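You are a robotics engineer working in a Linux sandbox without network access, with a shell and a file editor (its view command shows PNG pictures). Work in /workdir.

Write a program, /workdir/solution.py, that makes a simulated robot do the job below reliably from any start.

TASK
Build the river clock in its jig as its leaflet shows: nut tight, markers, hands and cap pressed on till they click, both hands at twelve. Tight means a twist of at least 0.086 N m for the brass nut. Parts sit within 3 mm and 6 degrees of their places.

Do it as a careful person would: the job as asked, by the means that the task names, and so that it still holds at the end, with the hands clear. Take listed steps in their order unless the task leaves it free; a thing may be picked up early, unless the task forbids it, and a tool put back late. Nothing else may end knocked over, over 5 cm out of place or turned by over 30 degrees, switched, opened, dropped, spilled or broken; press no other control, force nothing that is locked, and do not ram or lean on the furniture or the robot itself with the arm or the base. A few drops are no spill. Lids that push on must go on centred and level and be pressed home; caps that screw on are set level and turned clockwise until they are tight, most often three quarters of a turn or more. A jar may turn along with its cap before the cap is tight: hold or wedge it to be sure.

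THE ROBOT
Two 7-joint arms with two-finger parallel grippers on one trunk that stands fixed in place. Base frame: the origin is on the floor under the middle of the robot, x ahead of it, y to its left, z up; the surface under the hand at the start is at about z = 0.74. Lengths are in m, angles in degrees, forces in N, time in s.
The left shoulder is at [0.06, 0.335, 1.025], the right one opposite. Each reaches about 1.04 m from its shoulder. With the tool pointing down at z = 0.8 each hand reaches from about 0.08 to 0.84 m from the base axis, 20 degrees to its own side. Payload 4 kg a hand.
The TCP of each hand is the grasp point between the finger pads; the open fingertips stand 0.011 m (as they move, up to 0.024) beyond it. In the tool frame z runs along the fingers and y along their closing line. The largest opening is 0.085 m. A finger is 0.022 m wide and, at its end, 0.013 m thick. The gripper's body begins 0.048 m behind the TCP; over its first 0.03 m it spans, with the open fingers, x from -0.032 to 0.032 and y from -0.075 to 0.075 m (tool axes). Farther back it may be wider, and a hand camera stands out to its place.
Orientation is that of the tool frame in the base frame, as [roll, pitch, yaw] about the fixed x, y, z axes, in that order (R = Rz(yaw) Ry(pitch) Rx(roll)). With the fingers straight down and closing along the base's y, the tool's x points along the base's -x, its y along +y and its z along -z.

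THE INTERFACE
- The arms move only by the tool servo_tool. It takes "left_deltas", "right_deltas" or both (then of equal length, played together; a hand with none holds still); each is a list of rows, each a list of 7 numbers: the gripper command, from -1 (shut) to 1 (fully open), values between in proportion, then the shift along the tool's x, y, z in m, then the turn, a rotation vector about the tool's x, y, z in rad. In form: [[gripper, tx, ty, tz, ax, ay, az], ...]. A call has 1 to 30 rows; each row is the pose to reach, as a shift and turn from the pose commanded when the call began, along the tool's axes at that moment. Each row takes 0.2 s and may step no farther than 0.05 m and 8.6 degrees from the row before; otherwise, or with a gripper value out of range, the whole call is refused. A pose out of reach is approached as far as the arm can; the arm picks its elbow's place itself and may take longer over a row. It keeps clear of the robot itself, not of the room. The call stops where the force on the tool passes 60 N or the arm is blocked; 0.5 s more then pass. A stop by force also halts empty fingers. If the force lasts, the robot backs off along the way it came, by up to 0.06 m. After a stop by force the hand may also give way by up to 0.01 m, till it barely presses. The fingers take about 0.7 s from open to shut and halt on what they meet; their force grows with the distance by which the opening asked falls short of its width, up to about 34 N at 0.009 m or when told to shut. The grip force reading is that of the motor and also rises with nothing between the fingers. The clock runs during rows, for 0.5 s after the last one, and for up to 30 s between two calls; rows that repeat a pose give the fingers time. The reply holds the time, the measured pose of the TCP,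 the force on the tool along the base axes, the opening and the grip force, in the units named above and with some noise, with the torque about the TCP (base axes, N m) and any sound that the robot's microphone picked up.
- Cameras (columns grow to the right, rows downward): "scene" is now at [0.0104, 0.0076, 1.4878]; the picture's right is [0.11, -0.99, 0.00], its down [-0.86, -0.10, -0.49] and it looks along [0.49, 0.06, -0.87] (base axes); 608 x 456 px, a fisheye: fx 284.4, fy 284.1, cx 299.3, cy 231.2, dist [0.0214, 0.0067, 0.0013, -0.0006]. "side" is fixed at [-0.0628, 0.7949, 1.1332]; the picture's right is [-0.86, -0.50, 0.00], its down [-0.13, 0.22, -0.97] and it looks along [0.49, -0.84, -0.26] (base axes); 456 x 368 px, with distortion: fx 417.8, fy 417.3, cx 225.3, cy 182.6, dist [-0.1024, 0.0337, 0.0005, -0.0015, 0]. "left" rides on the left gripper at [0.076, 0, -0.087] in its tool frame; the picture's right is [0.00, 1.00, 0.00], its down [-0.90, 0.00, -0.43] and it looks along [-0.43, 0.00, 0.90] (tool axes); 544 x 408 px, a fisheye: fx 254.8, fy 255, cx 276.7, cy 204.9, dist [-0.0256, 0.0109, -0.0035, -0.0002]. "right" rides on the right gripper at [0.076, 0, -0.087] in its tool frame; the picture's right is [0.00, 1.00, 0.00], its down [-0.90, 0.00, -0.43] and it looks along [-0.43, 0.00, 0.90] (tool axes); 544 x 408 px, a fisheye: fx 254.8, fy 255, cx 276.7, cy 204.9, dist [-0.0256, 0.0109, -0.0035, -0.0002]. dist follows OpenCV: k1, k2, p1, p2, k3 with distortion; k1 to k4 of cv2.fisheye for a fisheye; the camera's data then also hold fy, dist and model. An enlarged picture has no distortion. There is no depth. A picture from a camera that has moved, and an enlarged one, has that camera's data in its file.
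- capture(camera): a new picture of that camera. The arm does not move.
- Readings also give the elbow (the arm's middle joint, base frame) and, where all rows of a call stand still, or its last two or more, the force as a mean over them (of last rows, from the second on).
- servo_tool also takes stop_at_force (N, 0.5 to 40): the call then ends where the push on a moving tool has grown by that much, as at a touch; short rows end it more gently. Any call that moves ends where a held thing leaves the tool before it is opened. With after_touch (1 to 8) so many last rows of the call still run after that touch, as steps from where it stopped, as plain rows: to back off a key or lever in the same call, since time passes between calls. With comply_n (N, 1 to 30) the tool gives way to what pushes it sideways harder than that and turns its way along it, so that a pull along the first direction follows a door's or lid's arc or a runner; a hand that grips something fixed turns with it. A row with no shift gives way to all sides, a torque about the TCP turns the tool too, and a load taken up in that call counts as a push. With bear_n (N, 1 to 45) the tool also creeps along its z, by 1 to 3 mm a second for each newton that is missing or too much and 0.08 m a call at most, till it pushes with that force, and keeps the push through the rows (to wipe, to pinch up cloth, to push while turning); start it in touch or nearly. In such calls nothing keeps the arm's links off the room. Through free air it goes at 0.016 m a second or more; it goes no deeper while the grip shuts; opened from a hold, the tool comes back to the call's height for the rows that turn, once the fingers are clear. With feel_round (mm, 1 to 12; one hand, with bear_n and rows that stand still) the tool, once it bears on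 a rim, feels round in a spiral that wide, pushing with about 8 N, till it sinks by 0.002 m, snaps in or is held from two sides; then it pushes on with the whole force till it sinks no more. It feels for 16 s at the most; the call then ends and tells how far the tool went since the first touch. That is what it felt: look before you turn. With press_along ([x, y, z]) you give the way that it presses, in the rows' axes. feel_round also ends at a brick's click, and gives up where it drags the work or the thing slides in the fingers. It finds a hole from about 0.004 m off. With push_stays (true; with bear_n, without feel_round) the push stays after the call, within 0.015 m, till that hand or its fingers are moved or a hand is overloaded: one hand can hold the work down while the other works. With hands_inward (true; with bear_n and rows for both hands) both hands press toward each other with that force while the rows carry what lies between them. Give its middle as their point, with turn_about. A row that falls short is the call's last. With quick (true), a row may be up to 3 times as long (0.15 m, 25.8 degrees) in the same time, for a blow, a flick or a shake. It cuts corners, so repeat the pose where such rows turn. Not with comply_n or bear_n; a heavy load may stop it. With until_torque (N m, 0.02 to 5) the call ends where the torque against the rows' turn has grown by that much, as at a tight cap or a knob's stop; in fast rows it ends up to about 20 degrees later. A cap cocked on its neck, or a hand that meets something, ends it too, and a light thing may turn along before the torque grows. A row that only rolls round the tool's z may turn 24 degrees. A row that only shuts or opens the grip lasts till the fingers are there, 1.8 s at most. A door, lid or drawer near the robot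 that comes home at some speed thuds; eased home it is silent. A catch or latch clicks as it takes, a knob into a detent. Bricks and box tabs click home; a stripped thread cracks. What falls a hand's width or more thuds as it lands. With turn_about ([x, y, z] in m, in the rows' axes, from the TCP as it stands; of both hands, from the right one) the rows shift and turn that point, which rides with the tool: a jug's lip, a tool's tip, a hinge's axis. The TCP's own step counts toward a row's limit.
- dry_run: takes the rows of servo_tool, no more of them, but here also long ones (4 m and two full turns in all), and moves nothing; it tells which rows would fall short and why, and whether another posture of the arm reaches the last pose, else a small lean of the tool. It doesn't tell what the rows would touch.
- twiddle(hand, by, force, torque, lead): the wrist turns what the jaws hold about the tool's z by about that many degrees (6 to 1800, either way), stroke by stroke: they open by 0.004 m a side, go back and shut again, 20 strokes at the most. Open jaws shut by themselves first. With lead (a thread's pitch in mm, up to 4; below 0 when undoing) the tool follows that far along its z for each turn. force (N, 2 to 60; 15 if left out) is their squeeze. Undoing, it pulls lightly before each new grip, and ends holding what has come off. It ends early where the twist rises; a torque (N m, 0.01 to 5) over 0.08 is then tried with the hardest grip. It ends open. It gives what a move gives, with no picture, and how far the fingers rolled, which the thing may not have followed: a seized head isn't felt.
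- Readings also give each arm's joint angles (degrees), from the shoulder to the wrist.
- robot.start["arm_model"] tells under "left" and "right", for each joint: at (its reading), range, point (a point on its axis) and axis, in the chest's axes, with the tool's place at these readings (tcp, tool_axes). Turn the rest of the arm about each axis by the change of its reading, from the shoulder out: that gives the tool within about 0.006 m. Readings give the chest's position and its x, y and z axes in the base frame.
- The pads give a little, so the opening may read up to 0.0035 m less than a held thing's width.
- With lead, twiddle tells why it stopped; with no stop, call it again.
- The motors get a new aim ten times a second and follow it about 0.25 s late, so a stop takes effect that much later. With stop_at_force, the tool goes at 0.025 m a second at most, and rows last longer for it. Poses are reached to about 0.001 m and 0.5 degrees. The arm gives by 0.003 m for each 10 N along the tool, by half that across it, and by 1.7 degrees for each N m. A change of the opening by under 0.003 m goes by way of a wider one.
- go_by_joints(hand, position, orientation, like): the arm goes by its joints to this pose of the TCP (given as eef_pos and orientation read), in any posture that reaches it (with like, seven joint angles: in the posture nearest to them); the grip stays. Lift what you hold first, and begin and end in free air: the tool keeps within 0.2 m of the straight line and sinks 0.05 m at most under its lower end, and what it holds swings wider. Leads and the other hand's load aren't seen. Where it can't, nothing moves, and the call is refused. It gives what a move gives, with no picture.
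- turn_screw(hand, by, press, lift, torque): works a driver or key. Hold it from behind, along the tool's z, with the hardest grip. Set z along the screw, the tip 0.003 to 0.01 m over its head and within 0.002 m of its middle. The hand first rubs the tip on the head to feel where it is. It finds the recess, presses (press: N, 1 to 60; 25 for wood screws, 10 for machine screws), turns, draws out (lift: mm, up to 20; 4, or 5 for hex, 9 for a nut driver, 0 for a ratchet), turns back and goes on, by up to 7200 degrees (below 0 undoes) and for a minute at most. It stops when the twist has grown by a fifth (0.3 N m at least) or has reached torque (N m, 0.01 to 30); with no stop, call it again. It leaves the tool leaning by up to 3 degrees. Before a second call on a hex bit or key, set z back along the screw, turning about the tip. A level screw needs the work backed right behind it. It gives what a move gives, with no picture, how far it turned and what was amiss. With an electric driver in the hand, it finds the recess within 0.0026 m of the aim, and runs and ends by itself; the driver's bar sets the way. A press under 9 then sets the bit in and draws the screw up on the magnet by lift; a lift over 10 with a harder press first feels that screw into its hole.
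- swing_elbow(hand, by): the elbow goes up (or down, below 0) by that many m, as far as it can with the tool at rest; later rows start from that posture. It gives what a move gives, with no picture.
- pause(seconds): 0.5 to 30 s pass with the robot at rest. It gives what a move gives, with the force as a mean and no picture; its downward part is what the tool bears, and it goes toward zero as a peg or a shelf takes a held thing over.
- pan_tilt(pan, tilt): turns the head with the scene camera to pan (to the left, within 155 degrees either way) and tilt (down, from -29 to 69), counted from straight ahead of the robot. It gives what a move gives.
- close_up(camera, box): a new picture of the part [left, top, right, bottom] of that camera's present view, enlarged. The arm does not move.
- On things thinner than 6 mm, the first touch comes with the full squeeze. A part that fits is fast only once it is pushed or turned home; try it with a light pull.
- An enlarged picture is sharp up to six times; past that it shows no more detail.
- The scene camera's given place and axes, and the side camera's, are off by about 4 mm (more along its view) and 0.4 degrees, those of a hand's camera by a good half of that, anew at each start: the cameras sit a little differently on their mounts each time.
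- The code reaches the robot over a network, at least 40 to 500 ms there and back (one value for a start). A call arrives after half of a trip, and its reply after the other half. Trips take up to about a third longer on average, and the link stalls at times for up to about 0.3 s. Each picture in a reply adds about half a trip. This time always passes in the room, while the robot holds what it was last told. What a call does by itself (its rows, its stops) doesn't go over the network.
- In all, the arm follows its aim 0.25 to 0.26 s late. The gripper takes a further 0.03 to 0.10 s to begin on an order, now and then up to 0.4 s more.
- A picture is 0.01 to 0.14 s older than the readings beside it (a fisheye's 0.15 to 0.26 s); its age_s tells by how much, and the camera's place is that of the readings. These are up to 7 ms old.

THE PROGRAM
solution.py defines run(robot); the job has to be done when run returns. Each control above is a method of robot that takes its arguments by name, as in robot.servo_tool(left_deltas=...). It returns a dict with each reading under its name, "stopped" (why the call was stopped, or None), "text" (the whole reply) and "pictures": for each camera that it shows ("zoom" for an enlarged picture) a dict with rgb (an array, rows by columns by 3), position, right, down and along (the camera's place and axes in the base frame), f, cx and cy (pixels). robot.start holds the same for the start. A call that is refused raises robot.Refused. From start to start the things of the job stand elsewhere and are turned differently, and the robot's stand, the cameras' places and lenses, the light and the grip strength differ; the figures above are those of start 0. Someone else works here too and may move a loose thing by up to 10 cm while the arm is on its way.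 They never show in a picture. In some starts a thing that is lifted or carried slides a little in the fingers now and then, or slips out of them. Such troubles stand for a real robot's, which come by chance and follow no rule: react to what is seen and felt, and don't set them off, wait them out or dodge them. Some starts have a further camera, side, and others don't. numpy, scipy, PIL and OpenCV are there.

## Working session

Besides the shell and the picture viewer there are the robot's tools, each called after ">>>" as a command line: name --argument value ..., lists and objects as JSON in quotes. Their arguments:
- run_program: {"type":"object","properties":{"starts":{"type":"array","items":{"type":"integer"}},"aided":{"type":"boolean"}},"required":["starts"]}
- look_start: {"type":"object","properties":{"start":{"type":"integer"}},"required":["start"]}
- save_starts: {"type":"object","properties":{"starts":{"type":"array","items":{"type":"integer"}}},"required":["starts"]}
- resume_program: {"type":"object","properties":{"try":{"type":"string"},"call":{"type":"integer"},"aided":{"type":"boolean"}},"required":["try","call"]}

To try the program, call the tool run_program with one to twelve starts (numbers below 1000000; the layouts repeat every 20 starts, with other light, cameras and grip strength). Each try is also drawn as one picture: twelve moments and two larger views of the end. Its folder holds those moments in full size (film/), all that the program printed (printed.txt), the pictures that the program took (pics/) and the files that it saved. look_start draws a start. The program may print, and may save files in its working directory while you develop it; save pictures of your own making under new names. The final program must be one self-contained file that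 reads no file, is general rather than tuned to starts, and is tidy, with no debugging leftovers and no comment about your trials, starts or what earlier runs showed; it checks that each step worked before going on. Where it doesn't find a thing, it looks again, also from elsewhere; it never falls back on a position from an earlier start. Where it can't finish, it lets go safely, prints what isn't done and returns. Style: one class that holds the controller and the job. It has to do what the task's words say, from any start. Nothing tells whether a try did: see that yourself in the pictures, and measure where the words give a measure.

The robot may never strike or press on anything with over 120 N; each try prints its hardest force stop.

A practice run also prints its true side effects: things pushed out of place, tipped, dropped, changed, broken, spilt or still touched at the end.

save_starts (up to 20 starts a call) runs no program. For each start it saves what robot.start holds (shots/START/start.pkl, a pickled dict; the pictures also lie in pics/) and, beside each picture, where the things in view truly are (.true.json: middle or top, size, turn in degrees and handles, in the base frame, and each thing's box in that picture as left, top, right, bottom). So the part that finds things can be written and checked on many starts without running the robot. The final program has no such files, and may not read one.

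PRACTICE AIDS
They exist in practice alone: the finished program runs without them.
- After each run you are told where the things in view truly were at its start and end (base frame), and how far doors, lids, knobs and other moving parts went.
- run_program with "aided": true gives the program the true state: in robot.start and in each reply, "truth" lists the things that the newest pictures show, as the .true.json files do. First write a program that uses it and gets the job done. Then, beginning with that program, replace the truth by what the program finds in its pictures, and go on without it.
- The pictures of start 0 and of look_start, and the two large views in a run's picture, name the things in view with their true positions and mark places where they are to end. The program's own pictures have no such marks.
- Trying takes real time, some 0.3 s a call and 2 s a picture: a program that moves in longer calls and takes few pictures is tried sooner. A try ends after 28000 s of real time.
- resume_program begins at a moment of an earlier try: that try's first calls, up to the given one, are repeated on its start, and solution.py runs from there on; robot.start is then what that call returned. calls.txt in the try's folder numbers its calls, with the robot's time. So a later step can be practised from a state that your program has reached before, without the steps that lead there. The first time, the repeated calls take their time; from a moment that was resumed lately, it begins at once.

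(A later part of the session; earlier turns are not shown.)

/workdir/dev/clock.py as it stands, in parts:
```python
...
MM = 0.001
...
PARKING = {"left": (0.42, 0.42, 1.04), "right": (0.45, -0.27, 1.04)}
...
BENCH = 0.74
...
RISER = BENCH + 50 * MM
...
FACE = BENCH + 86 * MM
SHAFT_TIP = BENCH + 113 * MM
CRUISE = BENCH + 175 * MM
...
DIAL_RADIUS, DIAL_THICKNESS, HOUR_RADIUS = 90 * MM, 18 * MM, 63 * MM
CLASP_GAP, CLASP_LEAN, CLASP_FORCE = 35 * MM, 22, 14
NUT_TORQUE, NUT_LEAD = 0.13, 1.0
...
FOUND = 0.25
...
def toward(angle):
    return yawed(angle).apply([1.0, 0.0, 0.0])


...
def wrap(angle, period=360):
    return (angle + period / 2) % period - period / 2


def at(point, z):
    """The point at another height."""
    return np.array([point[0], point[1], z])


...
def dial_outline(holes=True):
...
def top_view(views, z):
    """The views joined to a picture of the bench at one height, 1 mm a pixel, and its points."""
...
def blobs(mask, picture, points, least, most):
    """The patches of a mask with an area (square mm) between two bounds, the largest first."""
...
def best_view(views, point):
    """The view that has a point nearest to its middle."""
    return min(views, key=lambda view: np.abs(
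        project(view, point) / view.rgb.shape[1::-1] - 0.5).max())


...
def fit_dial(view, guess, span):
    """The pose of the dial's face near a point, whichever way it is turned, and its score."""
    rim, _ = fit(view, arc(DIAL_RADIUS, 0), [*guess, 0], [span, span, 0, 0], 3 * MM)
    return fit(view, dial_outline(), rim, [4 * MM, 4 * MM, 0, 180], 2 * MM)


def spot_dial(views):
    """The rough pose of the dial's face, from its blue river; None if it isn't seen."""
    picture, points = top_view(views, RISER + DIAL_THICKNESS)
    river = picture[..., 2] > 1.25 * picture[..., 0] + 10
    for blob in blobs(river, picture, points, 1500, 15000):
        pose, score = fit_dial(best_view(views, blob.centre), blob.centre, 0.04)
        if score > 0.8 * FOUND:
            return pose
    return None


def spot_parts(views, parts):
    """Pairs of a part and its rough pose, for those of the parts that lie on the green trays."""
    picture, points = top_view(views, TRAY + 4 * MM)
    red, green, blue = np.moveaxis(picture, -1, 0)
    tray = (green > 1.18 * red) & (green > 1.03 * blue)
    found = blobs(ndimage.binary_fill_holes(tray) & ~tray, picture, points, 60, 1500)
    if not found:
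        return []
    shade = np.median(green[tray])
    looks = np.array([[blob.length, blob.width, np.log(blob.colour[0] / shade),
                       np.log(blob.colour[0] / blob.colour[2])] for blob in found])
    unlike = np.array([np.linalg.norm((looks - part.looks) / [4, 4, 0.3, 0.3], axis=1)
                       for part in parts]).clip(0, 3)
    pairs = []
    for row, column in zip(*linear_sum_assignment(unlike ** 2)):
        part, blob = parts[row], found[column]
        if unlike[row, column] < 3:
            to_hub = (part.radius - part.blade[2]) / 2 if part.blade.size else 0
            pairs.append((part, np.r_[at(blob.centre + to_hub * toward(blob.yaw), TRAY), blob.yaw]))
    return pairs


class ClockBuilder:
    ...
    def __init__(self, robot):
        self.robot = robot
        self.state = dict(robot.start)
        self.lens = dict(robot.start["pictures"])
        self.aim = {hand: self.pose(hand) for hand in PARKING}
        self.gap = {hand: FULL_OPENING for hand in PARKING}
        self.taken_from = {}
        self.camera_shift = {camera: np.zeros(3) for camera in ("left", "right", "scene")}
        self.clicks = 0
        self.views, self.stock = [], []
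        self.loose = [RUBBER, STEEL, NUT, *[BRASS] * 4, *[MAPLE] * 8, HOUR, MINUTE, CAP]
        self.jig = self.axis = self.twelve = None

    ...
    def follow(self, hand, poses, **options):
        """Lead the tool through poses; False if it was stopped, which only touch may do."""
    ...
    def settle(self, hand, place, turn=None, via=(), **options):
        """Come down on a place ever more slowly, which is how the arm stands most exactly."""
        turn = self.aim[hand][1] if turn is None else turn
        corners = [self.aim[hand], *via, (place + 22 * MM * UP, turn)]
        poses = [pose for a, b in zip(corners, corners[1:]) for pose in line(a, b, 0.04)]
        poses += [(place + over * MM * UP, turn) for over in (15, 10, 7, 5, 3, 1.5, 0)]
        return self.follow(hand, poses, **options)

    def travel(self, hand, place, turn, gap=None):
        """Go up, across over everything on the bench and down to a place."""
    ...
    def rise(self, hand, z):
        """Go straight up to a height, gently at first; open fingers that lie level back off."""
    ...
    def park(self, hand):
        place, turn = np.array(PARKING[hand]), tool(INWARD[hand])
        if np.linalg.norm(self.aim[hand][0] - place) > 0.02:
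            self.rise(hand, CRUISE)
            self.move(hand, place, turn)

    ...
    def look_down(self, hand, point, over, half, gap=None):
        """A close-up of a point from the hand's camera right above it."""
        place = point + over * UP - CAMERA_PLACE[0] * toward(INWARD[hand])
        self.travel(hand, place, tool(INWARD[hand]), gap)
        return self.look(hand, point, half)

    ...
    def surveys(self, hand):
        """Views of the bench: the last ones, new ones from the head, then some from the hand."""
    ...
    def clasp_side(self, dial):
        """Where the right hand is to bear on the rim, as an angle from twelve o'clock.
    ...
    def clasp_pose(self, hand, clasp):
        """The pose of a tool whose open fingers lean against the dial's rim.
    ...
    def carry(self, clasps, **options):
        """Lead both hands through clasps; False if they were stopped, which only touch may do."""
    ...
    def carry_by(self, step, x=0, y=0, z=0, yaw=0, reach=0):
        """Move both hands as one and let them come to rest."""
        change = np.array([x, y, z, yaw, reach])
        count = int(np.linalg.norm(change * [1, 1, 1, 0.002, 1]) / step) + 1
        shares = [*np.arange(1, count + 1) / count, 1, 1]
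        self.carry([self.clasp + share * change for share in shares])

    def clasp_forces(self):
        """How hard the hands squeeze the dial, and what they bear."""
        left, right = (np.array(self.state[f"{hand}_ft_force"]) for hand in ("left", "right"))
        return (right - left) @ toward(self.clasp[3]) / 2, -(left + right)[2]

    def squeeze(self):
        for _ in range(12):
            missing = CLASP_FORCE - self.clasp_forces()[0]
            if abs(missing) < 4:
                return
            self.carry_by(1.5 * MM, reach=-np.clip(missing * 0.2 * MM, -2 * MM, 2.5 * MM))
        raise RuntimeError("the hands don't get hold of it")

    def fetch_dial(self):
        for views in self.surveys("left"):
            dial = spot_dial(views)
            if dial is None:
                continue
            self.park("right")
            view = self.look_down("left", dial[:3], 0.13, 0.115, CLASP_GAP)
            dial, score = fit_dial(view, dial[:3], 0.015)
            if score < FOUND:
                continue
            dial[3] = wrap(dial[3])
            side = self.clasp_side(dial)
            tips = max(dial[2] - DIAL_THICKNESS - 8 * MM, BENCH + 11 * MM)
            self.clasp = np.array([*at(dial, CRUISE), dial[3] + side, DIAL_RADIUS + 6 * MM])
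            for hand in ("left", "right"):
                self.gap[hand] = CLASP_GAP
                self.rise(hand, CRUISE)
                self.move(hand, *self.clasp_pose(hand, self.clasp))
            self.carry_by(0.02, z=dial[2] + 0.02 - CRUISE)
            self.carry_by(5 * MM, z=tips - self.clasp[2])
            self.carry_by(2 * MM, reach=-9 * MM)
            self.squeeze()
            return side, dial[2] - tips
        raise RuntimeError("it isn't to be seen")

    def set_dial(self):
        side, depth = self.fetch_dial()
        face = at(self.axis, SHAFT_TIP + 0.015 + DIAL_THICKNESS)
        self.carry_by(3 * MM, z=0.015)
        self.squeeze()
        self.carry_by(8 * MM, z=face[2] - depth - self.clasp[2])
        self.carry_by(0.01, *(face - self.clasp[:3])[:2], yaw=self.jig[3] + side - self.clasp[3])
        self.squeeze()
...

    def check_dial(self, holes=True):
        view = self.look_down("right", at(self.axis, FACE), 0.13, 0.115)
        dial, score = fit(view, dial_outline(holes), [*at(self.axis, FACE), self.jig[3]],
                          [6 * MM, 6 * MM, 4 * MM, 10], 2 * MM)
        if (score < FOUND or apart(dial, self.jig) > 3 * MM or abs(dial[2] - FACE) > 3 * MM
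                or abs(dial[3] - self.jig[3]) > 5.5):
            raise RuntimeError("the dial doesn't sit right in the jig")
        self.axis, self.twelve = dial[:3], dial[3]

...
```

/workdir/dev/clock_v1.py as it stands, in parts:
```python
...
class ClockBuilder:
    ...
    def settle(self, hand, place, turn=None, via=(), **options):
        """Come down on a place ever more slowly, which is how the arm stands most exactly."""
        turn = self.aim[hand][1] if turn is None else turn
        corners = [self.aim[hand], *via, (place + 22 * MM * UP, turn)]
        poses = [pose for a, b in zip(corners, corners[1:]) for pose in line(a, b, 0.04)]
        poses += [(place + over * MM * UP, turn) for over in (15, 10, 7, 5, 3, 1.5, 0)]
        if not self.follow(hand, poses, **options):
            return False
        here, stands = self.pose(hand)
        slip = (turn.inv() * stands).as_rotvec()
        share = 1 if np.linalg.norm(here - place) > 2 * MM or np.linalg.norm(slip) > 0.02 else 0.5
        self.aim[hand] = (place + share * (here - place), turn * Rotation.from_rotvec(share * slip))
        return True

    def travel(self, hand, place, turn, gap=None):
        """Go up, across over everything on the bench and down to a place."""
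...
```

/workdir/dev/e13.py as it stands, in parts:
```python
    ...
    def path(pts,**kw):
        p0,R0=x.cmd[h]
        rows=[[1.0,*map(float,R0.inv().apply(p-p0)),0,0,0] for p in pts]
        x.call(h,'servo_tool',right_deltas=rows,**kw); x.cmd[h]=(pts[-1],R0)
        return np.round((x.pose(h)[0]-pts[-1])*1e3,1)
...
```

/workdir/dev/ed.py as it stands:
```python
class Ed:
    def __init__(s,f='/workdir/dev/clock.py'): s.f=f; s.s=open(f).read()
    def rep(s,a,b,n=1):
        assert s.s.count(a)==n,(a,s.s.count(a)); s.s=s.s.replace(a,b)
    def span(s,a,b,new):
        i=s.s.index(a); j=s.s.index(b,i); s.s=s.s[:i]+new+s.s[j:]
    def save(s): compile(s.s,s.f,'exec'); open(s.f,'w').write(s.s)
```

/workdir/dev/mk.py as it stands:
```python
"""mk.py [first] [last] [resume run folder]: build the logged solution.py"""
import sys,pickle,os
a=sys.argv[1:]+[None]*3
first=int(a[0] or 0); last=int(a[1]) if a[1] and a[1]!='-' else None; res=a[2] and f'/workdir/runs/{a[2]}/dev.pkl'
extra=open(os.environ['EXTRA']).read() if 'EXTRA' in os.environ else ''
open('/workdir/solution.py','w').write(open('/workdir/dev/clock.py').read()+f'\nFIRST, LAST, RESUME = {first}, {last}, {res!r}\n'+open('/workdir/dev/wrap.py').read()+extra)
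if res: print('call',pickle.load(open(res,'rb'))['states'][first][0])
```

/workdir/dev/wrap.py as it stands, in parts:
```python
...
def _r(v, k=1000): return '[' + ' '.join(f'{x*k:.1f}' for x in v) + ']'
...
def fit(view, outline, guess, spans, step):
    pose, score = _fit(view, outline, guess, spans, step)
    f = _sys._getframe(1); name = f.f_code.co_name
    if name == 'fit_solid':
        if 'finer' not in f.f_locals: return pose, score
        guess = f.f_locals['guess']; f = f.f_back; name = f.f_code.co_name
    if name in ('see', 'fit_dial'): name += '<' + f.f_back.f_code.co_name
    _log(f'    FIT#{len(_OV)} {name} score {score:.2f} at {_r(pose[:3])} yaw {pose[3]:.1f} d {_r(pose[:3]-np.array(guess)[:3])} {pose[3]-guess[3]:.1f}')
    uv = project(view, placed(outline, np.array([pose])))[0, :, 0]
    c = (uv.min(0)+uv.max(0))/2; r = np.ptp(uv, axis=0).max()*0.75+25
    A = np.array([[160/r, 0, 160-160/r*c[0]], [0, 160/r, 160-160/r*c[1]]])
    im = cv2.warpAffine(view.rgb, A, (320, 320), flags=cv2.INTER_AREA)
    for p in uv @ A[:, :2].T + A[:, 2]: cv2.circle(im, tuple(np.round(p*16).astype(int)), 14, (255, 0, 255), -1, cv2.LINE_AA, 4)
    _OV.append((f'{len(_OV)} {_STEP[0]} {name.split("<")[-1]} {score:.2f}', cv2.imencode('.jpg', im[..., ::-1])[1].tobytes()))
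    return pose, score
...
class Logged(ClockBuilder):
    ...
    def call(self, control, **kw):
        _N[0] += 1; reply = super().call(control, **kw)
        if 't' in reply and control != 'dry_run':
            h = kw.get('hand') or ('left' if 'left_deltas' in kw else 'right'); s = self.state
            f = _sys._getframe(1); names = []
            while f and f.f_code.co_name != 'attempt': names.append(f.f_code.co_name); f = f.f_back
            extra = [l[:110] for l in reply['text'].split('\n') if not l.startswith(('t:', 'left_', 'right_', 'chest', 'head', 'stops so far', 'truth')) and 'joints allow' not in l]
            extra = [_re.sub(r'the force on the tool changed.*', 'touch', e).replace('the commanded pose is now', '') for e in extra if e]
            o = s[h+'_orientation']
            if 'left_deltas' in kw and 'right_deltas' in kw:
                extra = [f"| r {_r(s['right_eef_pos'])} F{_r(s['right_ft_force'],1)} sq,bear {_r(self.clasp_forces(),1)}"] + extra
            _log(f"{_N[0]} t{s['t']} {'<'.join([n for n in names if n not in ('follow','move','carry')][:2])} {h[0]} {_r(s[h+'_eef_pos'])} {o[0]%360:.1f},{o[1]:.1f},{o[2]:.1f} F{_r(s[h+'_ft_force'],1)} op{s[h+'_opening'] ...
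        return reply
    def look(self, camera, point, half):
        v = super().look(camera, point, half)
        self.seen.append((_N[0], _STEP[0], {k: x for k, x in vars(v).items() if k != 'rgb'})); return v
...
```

```bash
cd /workdir && cut -c1-230 runs/028_start10/trace.txt
```

```text
== step 4 dial after call 49
    FIT#0 fit_dial<spot_dial score 0.40 at [552.3 264.3 808.0] yaw 0.0 d [-2.6 -2.3 0.0] 0.0
    FIT#1 fit_dial<spot_dial score 0.45 at [552.5 264.6 808.0] yaw 35.3 d [0.2 0.2 0.0] 35.3
50 t113.1 rise<park r [466.3 69.9 914.7] 180.0,-0.2,90.4 F[-0.6 -0.1 0.2] op47.7
51 t116.5 park<fetch_dial r [451.2 -270.1 1038.9] 180.0,-0.1,90.0 F[0.6 0.6 0.4] op47.7
52 t120.4 settle<travel l [553.4 344.9 935.8] 180.0,-0.3,-90.2 F[-0.6 -0.7 -0.3] op34.7
    FIT#2 fit_dial<fetch_dial score 0.33 at [553.5 266.3 808.0] yaw 0.0 d [0.9 1.7 0.0] 0.0
    FIT#3 fit_dial<fetch_dial score 0.39 at [553.2 266.0 808.0] yaw 35.5 d [-0.2 -0.3 0.0] 35.5
54 t122.7 fetch_dial<set_dial l [530.3 383.0 929.3] 180.0,-22.4,-79.5 F[0.7 0.4 0.1] op34.7
55 t126.5 fetch_dial<set_dial r [580.1 153.4 933.2] 180.3,-22.1,100.2 F[0.6 -0.5 -0.1] op34.9
56 t128.5 carry_by<fetch_dial l [532.7 381.7 842.3] 179.9,-22.3,-79.5 F[-0.2 -0.1 0.0] op34.7 | r [575.5 153.5 846.1] F[0.5 -0.6 0.0] sq,bear [0.3 -0.0]
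57 t131.4 carry_by<fetch_dial l [532.8 383.5 796.7] 179.9,-22.3,-79.5 F[0.7 -0.5 -0.4] op34.7 | r [574.8 151.8 797.6] F[-0.1 -0.7 -0.4] sq,bear [0.0 0.8]
58 t133.4 carry_by<fetch_dial l [533.5 373.7 796.9] 180.0,-22.3,-79.5 F[-0.4 -0.3 0.2] op34.7 | r [572.3 159.4 799.7] F[-0.5 -1.0 0.0] sq,bear [0.3 -0.2]
59 t134.8 carry_by<squeeze l [534.1 372.4 798.0] 180.0,-22.3,-79.5 F[0.0 -0.1 0.3] op34.7 | r [572.1 163.2 800.0] F[0.3 0.1 -0.1] sq,bear [-0.1 -0.2]
60 t136.9 carry_by<squeeze l [534.4 369.8 797.2] 180.0,-22.3,-79.5 F[0.8 -0.4 1.0] op34.7 | r [571.6 165.4 799.7] F[-0.2 -1.3 0.2] sq,bear [0.4 -1.2]
61 t138.3 carry_by<squeeze l [534.5 369.7 796.9] 180.0,-22.1,-79.7 F[-0.2 2.7 -1.3] op35.2 | r [572.8 166.1 799.4] F[0.5 -4.0 -0.7] sq,bear [3.4 2.0]
62 t139.7 carry_by<squeeze l [536.9 370.4 798.0] 180.1,-22.0,-79.4 F[-1.0 6.0 0.0] op35.2 | r [571.5 167.3 799.2] F[1.1 -7.1 0.2] sq,bear [6.6 -0.2]
63 t140.8 carry_by<squeeze l [537.3 370.1 797.7] 180.1,-21.9,-79.6 F[-1.5 10.0 -0.6] op35.2 | r [574.6 167.2 798.7] F[1.2 -7.2 -0.4] sq,bear [8.7 1.0]
64 t142.0 carry_by<squeeze l [536.1 368.9 796.1] 180.1,-21.8,-79.6 F[-2.8 10.0 -1.1] op35.2 | r [575.5 166.6 796.1] F[1.5 -10.0 0.3] sq,bear [10.2 0.8]
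65 t144.2 carry_by<set_dial l [535.3 369.4 810.2] 180.0,-21.9,-79.4 F[-0.8 8.2 -3.0] op35.2 | r [574.0 167.3 812.8] F[0.9 -8.4 -1.0] sq,bear [8.3 4.0]
66 t145.3 carry_by<squeeze l [535.7 369.1 810.3] 180.0,-21.8,-79.3 F[-1.4 9.6 -1.9] op35.2 | r [574.4 167.1 810.3] F[1.7 -10.3 -1.2] sq,bear [10.1 3.1]
67 t147.9 carry_by<set_dial l [536.9 367.4 873.6] 180.0,-21.8,-79.4 F[-2.2 10.7 -2.8] op35.2 | r [575.0 168.0 874.8] F[1.8 -10.0 -0.5] sq,bear [10.5 3.3]
68 t153.5 carry_by<set_dial l [507.7 165.2 874.2] 180.2,-21.8,-114.5 F[5.1 10.9 -1.1] op35.2 | r [423.2 -19.8 876.3] F[-4.8 -10.3 -1.8] sq,bear [9.5 2.9]
    FIT#4 set_dial score 0.29 at [464.5 75.3 886.0] yaw -0.8 d [-1.3 6.0 0.0] -1.0
    FIT#5 set_dial score 0.29 at [464.5 75.3 886.0] yaw -0.8 d [0.0 0.0 0.0] 0.0
70 t156.2 carry_by<set_dial l [508.0 159.2 876.3] 180.3,-21.9,-113.7 F[5.5 10.0 -0.9] op35.2 | r [427.7 -27.9 874.0] F[-5.0 -10.8 -1.9] sq,bear [11.6 2.8]
    FIT#6 set_dial score 0.26 at [466.4 67.0 886.0] yaw 0.2 d [0.6 -2.3 0.0] 0.0
    FIT#7 set_dial score 0.26 at [466.6 67.0 885.8] yaw 0.4 d [0.2 0.0 -0.2] 0.2
72 t158.4 carry_by<set_dial l [507.1 161.1 876.0] 180.3,-21.9,-113.8 F[4.9 10.1 -1.5] op35.2 | r [425.1 -26.0 873.7] F[-5.8 -10.9 -1.5] sq,bear [11.8 3.0]
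    FIT#8 set_dial score 0.27 at [465.1 69.8 886.0] yaw 0.2 d [-0.8 0.6 0.0] 0.0
    FIT#9 set_dial score 0.27 at [465.1 69.8 886.0] yaw 0.2 d [0.0 0.0 0.0] 0.0
74 t160.4 carry_by<set_dial l [508.2 161.5 875.2] 180.3,-21.9,-113.8 F[4.8 11.1 -1.6] op35.2 | r [425.9 -24.6 875.8] F[-5.6 -10.1 -1.5] sq,bear [11.8 3.1]
75 t161.8 carry_by<set_dial l [508.7 162.2 873.1] 180.3,-21.8,-113.8 F[4.6 11.8 -1.1] op35.2 | r [426.7 -25.0 870.6] F[-4.4 -11.3 -1.5] sq,bear [12.4 2.6]
76 t163.2 carry_by<set_dial l [508.6 161.1 870.7] 180.4,-21.9,-114.0 F[4.2 10.5 -1.7] op35.2 | r [425.7 -24.8 869.1] F[-4.6 -9.8 -2.0] sq,bear [11.1 3.7]
77 t164.5 carry_by<set_dial l [509.5 161.9 868.0] 180.5,-21.9,-114.0 F[4.1 10.2 -1.1] op35.2 | r [425.4 -25.2 865.9] F[-4.1 -10.7 -2.4] sq,bear [11.2 3.5]
78 t165.9 carry_by<set_dial l [509.2 161.6 865.1] 180.4,-21.8,-114.0 F[4.7 11.6 0.0] op35.2 | r [426.5 -23.6 861.7] F[-4.9 -11.4 -2.1] sq,bear [12.5 2.1]
79 t167.2 carry_by<set_dial l [508.1 162.3 861.5] 180.4,-21.8,-114.0 F[4.9 11.6 -1.1] op35.2 | r [426.8 -24.4 860.6] F[-4.2 -11.3 -2.8] sq,bear [12.3 3.9]
80 t168.6 carry_by<set_dial l [509.0 161.5 859.1] 180.4,-21.9,-114.0 F[5.0 11.8 -1.0] op35.2 | r [426.6 -23.9 857.1] F[-4.3 -11.0 -1.8] sq,bear [12.3 2.8]
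81 t170.0 carry_by<set_dial l [508.9 161.7 856.1] 180.4,-21.9,-114.0 F[4.9 11.1 -1.1] op35.2 | r [425.4 -24.6 854.4] F[-5.2 -10.9 -2.7] sq,bear [12.1 3.8]
82 t171.4 carry_by<set_dial l [507.4 162.7 852.2] 180.4,-21.9,-113.8 F[4.8 9.7 -1.3] op35.2 | r [425.6 -25.3 851.5] F[-5.2 -10.4 -1.9] sq,bear [11.2 3.2]
83 t172.7 carry_by<set_dial l [507.6 162.0 850.9] 180.4,-21.9,-113.8 F[5.0 11.3 -1.7] op35.2 | r [425.9 -25.0 848.0] F[-5.1 -12.0 -1.9] sq,bear [12.7 3.6]
84 t174.1 carry_by<set_dial l [507.6 161.0 846.2] 180.3,-21.9,-113.9 F[4.8 9.8 -1.8] op35.2 | r [425.3 -25.8 846.8] F[-4.9 -11.1 -1.9] sq,bear [11.5 3.7]
85 t175.5 carry_by<set_dial l [508.3 162.2 844.4] 180.3,-21.9,-113.9 F[4.7 10.7 -0.8] op35.2 | r [425.7 -26.2 842.9] F[-4.9 -10.2 -1.8] sq,bear [11.5 2.6]
86 t176.8 carry_by<set_dial l [508.2 161.1 840.5] 180.4,-22.0,-113.9 F[3.9 9.8 -0.4] op35.2 | r [426.1 -24.6 839.2] F[-4.3 -9.5 -1.1] sq,bear [10.5 1.5]
87 t178.2 carry_by<set_dial l [507.7 159.4 838.3] 180.5,-22.1,-113.9 F[4.1 8.1 -1.4] op35.2 | r [425.8 -23.3 837.7] F[-5.2 -8.6 -2.4] sq,bear [9.5 3.8]
88 t179.6 carry_by<set_dial l [507.8 160.2 836.2] 180.4,-22.1,-113.9 F[4.1 7.7 -0.7] op35.2 | r [425.1 -24.1 834.9] F[-4.3 -8.6 -1.8] sq,bear [9.2 2.5]
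89 t180.9 carry_by<set_dial l [507.5 159.3 832.9] 180.4,-22.1,-113.9 F[4.5 8.1 -0.6] op35.2 | r [426.7 -23.9 831.7] F[-3.5 -7.9 -2.6] sq,bear [8.9 3.2]
90 t182.3 carry_by<set_dial l [507.6 160.2 829.0] 180.4,-22.1,-114.0 F[3.0 8.3 -0.9] op35.2 | r [425.6 -24.1 828.7] F[-3.8 -8.6 -2.3] sq,bear [9.1 3.2]
91 t183.7 carry_by<set_dial l [507.0 159.5 826.4] 180.4,-22.1,-114.0 F[2.7 8.6 -1.4] op35.2 | r [426.0 -22.9 826.2] F[-4.0 -8.6 -2.3] sq,bear [9.2 3.7]
92 t185.1 carry_by<set_dial l [507.1 159.0 823.9] 180.4,-22.1,-114.0 F[3.6 8.3 -0.7] op35.2 | r [427.0 -25.3 822.5] F[-3.3 -8.2 -0.6] sq,bear [8.9 1.3]
93 t186.4 carry_by<set_dial l [507.3 159.4 821.4] 180.4,-22.0,-113.7 F[4.0 8.1 -1.0] op35.2 | r [427.6 -23.2 820.1] F[-4.6 -8.1 -1.5] sq,bear [9.1 2.5]
94 t187.8 carry_by<set_dial l [507.0 159.1 817.2] 180.4,-22.1,-113.9 F[4.2 8.4 -1.3] op35.2 | r [425.9 -24.2 816.2] F[-4.5 -8.0 -2.9] sq,bear [9.3 4.2]
95 t189.2 carry_by<set_dial l [506.9 159.1 814.2] 180.4,-22.2,-114.0 F[3.8 8.0 -0.5] op35.2 | r [425.6 -24.5 815.0] F[-4.0 -5.5 -2.1] sq,bear [7.8 2.6]
96 t190.5 carry_by<set_dial l [507.5 158.6 810.7] 180.5,-22.2,-114.2 F[4.0 8.1 -1.6] op35.2 | r [426.6 -23.6 812.4] F[-3.5 -7.8 -0.1] sq,bear [8.8 1.7]
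97 t191.9 carry_by<set_dial l [507.4 158.5 809.0] 180.4,-22.2,-114.3 F[2.4 6.9 -1.3] op35.2 | r [428.7 -22.9 810.7] F[-3.3 -7.8 0.3] sq,bear [7.9 1.0]
98 t193.3 carry_by<set_dial l [506.6 158.2 806.3] 180.4,-22.2,-114.2 F[2.5 7.8 -1.5] op35.2 | r [426.7 -23.1 806.1] F[-4.1 -6.2 -0.5] sq,bear [7.7 2.0]
== step 5 clearing the right hand after call 98
== step 6 clearing the left hand after call 98
```

View /workdir/runs/028_start10/film.png

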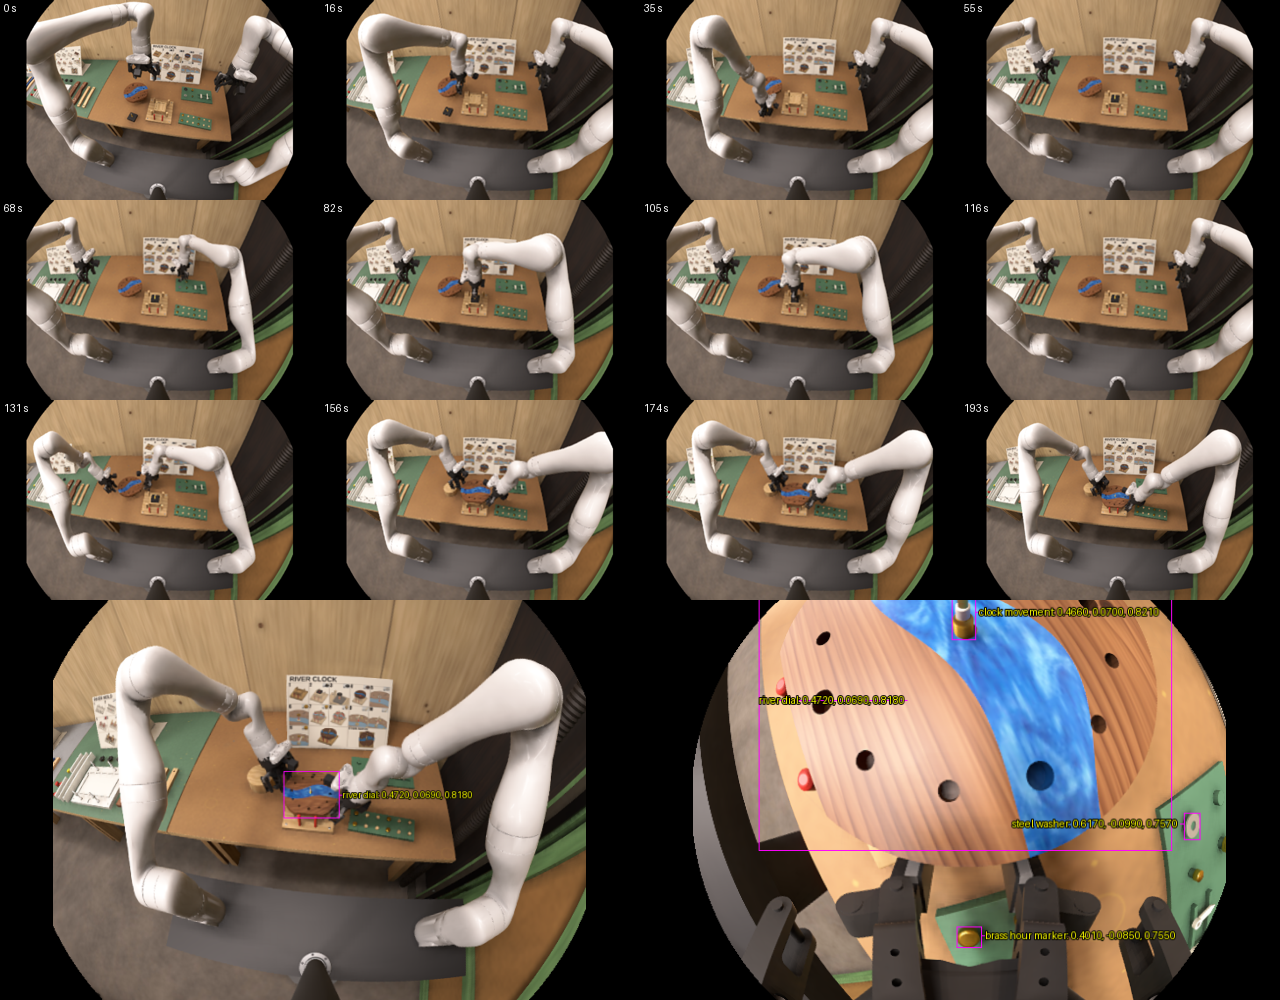

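```bash
cd /workdir && cat > /tmp/e.py <<'E'
import sys; sys.path.insert(0,'/workdir/dev')
from ed import Ed
e=Ed()
e.rep('''        return self.follow(hand, poses, **options)

    def travel''','''        if not self.follow(hand, poses, **options):
            return False
        here, stands = self.pose(hand)
        slip = (turn.inv() * stands).as_rotvec()
        share = 1 if np.linalg.norm(here - place) > 3.5 * MM else 0.3
        self.aim[hand] = (place + share * (here - place), turn * Rotation.from_rotvec(share * slip))
        return True

    def travel''')
e.rep('''SHAFT_TIP = BENCH''','''THREAD_TOP = BENCH + 95 * MM
SHAFT_TIP = BENCH''')
e.span('def spot_dial(views)','def spot_parts','''def spot_dial(views):
    """The rough pose of the dial's face, from its blue river; None if it isn't seen."""
    for ground in (RISER, BENCH):
        picture, points = top_view(views, ground + DIAL_THICKNESS)
        river = picture[..., 2] > 1.25 * picture[..., 0] + 10
        for blob in blobs(river, picture, points, 1500, 15000):
            pose, score = fit_dial(best_view(views, blob.centre), blob.centre, 0.04)
            if score > 0.8 * FOUND:
                return pose
    return None


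''')
e.rep("CLASP_FORCE = 35 * MM, 22, 14","CLASP_FORCE = 35 * MM, 22, 12")
e.span('    def clasp_forces','    def check_dial','''    def squeeze(self):
        """Bring the hands together until they press on the rim with the right force."""
        for _ in range(8):
            push = np.subtract(self.state["right_ft_force"], self.state["left_ft_force"]) / 2
            missing = CLASP_FORCE - push @ toward(self.clasp[3])
            if abs(missing) < 2.5:
                return
            self.carry_by(1.5 * MM, reach=-np.clip(missing * 0.6 * MM, -3 * MM, 4 * MM))
        raise RuntimeError("the hands don't get hold of it")

    def unclasp(self):
        self.carry_by(1.5 * MM, reach=DIAL_RADIUS + 6 * MM - self.clasp[4])
        self.carry_by(8 * MM, z=CRUISE - self.clasp[2])
        self.clasp = None

    def fetch_dial(self):
        """Clasp the dial between both hands; return its pose."""
        for views in self.surveys("left"):
            dial = spot_dial(views)
            if dial is None:
                continue
            self.park("right")
            view = self.look_down("left", dial[:3], 0.13, 0.115, CLASP_GAP)
            dial, score = fit_dial(view, dial[:3], 0.015)
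            if score < FOUND:
                continue
            dial[3] = wrap(dial[3])
            self.clasp = np.array([*at(dial, CRUISE), dial[3] + self.clasp_side(dial),
                                   DIAL_RADIUS + 6 * MM])
            for hand in PARKING:
                self.gap[hand] = CLASP_GAP
                self.rise(hand, CRUISE)
                self.settle(hand, *self.clasp_pose(hand, self.clasp))
            tips = max(dial[2] - DIAL_THICKNESS - 6 * MM, BENCH + 11 * MM)
            self.carry_by(0.02, z=dial[2] + 0.02 - CRUISE)
            self.carry_by(5 * MM, z=tips - self.clasp[2])
            self.carry_by(2 * MM, reach=-0.012)
            self.squeeze()
            return dial
        raise RuntimeError("it isn't to be seen")

    def carry_dial(self, dial, goal):
        """Lift the dial higher than the shaft and carry it over a goal; return its pose."""
        over = np.array([*at(goal, SHAFT_TIP + 0.015 + DIAL_THICKNESS), goal[3]])
        x, y, z, yaw = over - dial
        self.carry_by(4 * MM, z=z)
        self.squeeze()
        self.carry_by(0.01, x, y, yaw=yaw)
        return self.see_dial(over, 0.015)

    def see_dial(self, guess, span):
        """The pose of the dial between the hands."""
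        view = self.look("right", guess[:3], 0.13)
        dial, _ = fit(view, dial_outline(), guess, [span, span, 0.012, 6], 3 * MM)
        dial, score = fit(view, dial_outline(), dial, [2 * MM, 2 * MM, 4 * MM, 2], MM)
        if score < 0.5 * FOUND:
            raise RuntimeError("it isn't seen between the hands")
        return dial

    def sway_down(self, depth, width):
        """Lower the dial while it sways through its place from all sides, to find the shaft."""
        count = 30 if width else 8
        self.carry([self.clasp + [*at(width * np.sin(row * np.pi / 3) * toward(6 * row),
                                      -depth * row / count), 0, 0] for row in range(1, count + 1)])

    def set_dial(self):
        home = self.fetch_dial()
        dial = self.carry_dial(home, [*self.axis, self.jig[3]])
        for _ in range(4):
            x, y, _ = self.axis - dial[:3]
            yaw = self.jig[3] - dial[3]
            if np.hypot(x, y) < MM and abs(yaw) < 0.7:
                break
            self.carry_by(2 * MM, x, y, yaw=yaw)
            dial = self.see_dial(dial + [x, y, 0, yaw], 4 * MM)
        step = THREAD_TOP + DIAL_THICKNESS
        self.carry_by(2 * MM, z=step + 5 * MM - dial[2])
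        dial[2], held_up = step + 5 * MM, False
        while dial[2] > FACE + 3 * MM and dial[2] - self.clasp[2] < DIAL_THICKNESS + 0.02:
            depth = min(0.011, dial[2] - FACE + 2 * MM)
            self.sway_down(depth, 3 * MM * (held_up or dial[2] > step - 2 * MM))
            before, dial = dial[2], self.see_dial(dial - [0, 0, depth / 2, 0], 3 * MM)
            held_up = before - dial[2] < depth / 2
        seated = dial[2] < FACE + 6 * MM
        if not seated:
            dial = self.carry_dial(dial, home)
            self.carry_by(3 * MM, z=max(home[2] - dial[2], BENCH + 0.012 - self.clasp[2]))
        self.unclasp()
        self.park("left")
        if not seated:
            raise RuntimeError("it didn't go down to its seat")

''')
e.rep("self.jig = self.axis = self.twelve = None","self.jig = self.axis = self.twelve = self.clasp = None")
e.save()
w=Ed('/workdir/dev/wrap.py')
w.rep(""" sq,bear {_r(self.clasp_forces(),1)}""","")
w.rep("if name in ('see', 'fit_dial')","if name in ('see', 'fit_dial', 'see_dial')")
w.save()
E
python3 /tmp/e.py && python3 dev/mk.py
```

```text
(no output)
```

>>> run_program --starts '[0,10]'

```text
start 0: the program ran to its end; ended at 853 s after 296 calls; force stops 0; side effects: rc movement is still touched; rc minute is still touched; picture: runs/029_start0/film.png
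truly, at the start (base frame, m): clock movement middle [0.383, 0.292, 0.772], turned -68.0 degrees; river dial middle [0.568, 0.297, 0.799], turned -113.0 degrees; rubber washer middle [0.561, -0.071, 0.757], turned -88.0 degrees; steel washer middle [0.497, -0.073, 0.757], turned -88.0 degrees; brass hour marker middle [0.352, -0.143, 0.755], turned -88.0 degrees; maple hour marker middle [0.353, -0.181, 0.755], turned -88.0 degrees; maple hour marker middle [0.354, -0.219, 0.755], turned -88.0 degrees; brass hour marker middle [0.356, -0.257, 0.755], turned -88.0 degrees; maple hour marker middle [0.357, -0.295, 0.755], turned -88.0 degrees; maple hour marker middle [0.358, -0.333, 0.755], turned -88.0 degrees; brass hour marker middle [0.394, -0.141, 0.755], turned -88.0 degrees; maple hour marker middle [0.395, -0.179, 0.755], turned -88.0 degrees; maple hour marker middle [0.396, -0.217, 0.755], turned -88.0 degrees; brass hour marker middle [0.397, -0.255, 0.755], turned -88.0 degrees; maple hour marker middle [0.399, -0.293, 0.755], turned -88.0 degrees; maple hour marker middle [0.4, -0.331, 0.755], turned -88.0 degrees
truly, at the end (base frame, m): clock movement middle [0.465, 0.071, 0.821], turned -90.0 degrees; river dial middle [0.47, 0.07, 0.817], turned -90.0 degrees; rubber washer middle [0.465, 0.071, 0.806], turned -121.0 degrees; steel washer middle [0.465, 0.071, 0.827], turned -112.0 degrees; brass hour marker middle [0.528, 0.07, 0.825], turned -88.0 degrees; maple hour marker middle [0.496, 0.125, 0.824], turned -88.0 degrees; maple hour marker middle [0.41, 0.101, 0.824], turned -87.0 degrees; brass hour marker middle [0.402, 0.07, 0.824], turned -89.0 degrees; maple hour marker middle [0.519, 0.102, 0.824], turned -84.0 degrees; maple hour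 marker middle [0.433, 0.125, 0.825], turned -83.0 degrees; brass hour marker middle [0.465, 0.133, 0.824], turned -89.0 degrees; maple hour marker middle [0.434, 0.015, 0.825], turned -83.0 degrees; maple hour marker middle [0.497, 0.016, 0.824], turned -85.0 degrees; brass hour marker middle [0.465, 0.007, 0.824], turned -88.0 degrees; maple hour marker middle [0.52, 0.039, 0.824], turned -87.0 degrees; maple hour marker middle [0.41, 0.038, 0.824], turned -86.0 degrees
dial: the right arm: out of reach
cap: it didn't click
 attempt
    ok = super().attempt(name, traced)
  File "solution.py", line 1005, in attempt
    step()
    ~~~~^^
  File "solution.py", line 1083, in traced
    try: step()
         ~~~~^^
  File "solution.py", line 977, in set_cap
    self.click(CAP, self.offer(CAP, self.axis, 90))
                    ~~~~~~~~~~^^^^^^^^^^^^^^^^^^^^
  File "solution.py", line 892, in offer
    self.fetch(part)
    ~~~~~~~~~~^^^^^^
  File "solution.py", line 864, in fetch
    for guess in self.guesses(part):
                 ~~~~~~~~~~~~^^^^^^
  File "solution.py", line 852, in guesses
    self.stock = spot_parts(views, self.loose)
                 ~~~~~~~~~~^^^^^^^^^^^^^^^^^^^
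  File "solution.py", line 373, in spot_parts
    for row, column in zip(*linear_sum_assignment(unlike ** 2)):
                            ~~~~~~~~~~~~~~~~~~~~~^^^^^^^^^^^^^
ValueError: expected a matrix (2-D array), got a 1 array

t 852.6 calls 296

start 10: the program ran to its end; ended at 694 s after 352 calls; force stops 0; side effects: none; picture: runs/029_start10/film.png
truly, at the start (base frame, m): clock movement middle [0.375, 0.248, 0.772], turned -102.0 degrees; river dial middle [0.556, 0.268, 0.799], turned -55.0 degrees; rubber washer middle [0.681, -0.099, 0.757], turned -90.0 degrees; steel washer middle [0.617, -0.099, 0.757], turned -90.0 degrees; brass hour marker middle [0.401, -0.085, 0.755], turned -96.0 degrees; maple hour marker middle [0.397, -0.122, 0.755], turned -96.0 degrees; maple hour marker middle [0.393, -0.16, 0.755], turned -96.0 degrees; brass hour marker middle [0.389, -0.198, 0.755], turned -96.0 degrees; maple hour marker middle [0.385, -0.236, 0.755], turned -96.0 degrees; maple hour marker middle [0.381, -0.274, 0.755], turned -96.0 degrees; brass hour marker middle [0.442, -0.089, 0.755], turned -96.0 degrees; maple hour marker middle [0.438, -0.127, 0.755], turned -96.0 degrees; maple hour marker middle [0.434, -0.165, 0.755], turned -96.0 degrees; brass hour marker middle [0.431, -0.202, 0.755], turned -96.0 degrees; maple hour marker middle [0.427, -0.24, 0.755], turned -96.0 degrees; maple hour marker middle [0.423, -0.278, 0.755], turned -96.0 degrees
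truly, at the end (base frame, m): clock movement middle [0.466, 0.07, 0.821], turned -90.0 degrees; river dial middle [0.472, 0.069, 0.817], turned -89.0 degrees; rubber washer middle [0.466, 0.07, 0.806], turned -117.0 degrees; steel washer middle [0.466, 0.069, 0.827], turned -112.0 degrees; brass hour marker middle [0.5, -0.002, 0.835], turned -89.0 degrees; maple hour marker middle [0.434, 0.123, 0.824], turned -100.0 degrees; maple hour marker middle [0.499, 0.015, 0.824], turned -90.0 degrees; brass hour marker middle [0.403, 0.068, 0.824], turned -100.0 degrees; maple hour marker middle [0.497, 0.124, 0.824], turned -100.0 degrees; maple hour marker middle [0.436, 0.014, 0.824], turned -98.0 degrees; brass hour marker middle [0.53, 0.07, 0.824], turned -99.0 degrees; maple hour marker middle [0.501, 0.017, 0.842], turned -101.0 degrees; maple hour marker middle [0.522, 0.039, 0.824], turned -100.0 degrees; brass hour marker middle [0.467, 0.006, 0.824], turned -97.0 degrees; maple hour marker middle [0.412, 0.037, 0.824], turned -101.0 degrees; maple hour marker middle [0.412, 0.1, 0.824], turned -100.0 degrees
nut: the right arm: stopped in row 8 (right hand): the held thing left the tool; the commanded pose is now the measured one
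nut: it isn't to be seen
SKIPPED nut
marker 3: it didn't go down to its seat
marker 9: it isn't to be seen
marker 9: it isn't to be seen
SKIPPED marker 9
marker 2: it didn't click
marker 11: it isn't to be seen
marker 11: it isn't to be seen
SKIPPED marker 11
The clock is built.
t 694.1 calls 352
```

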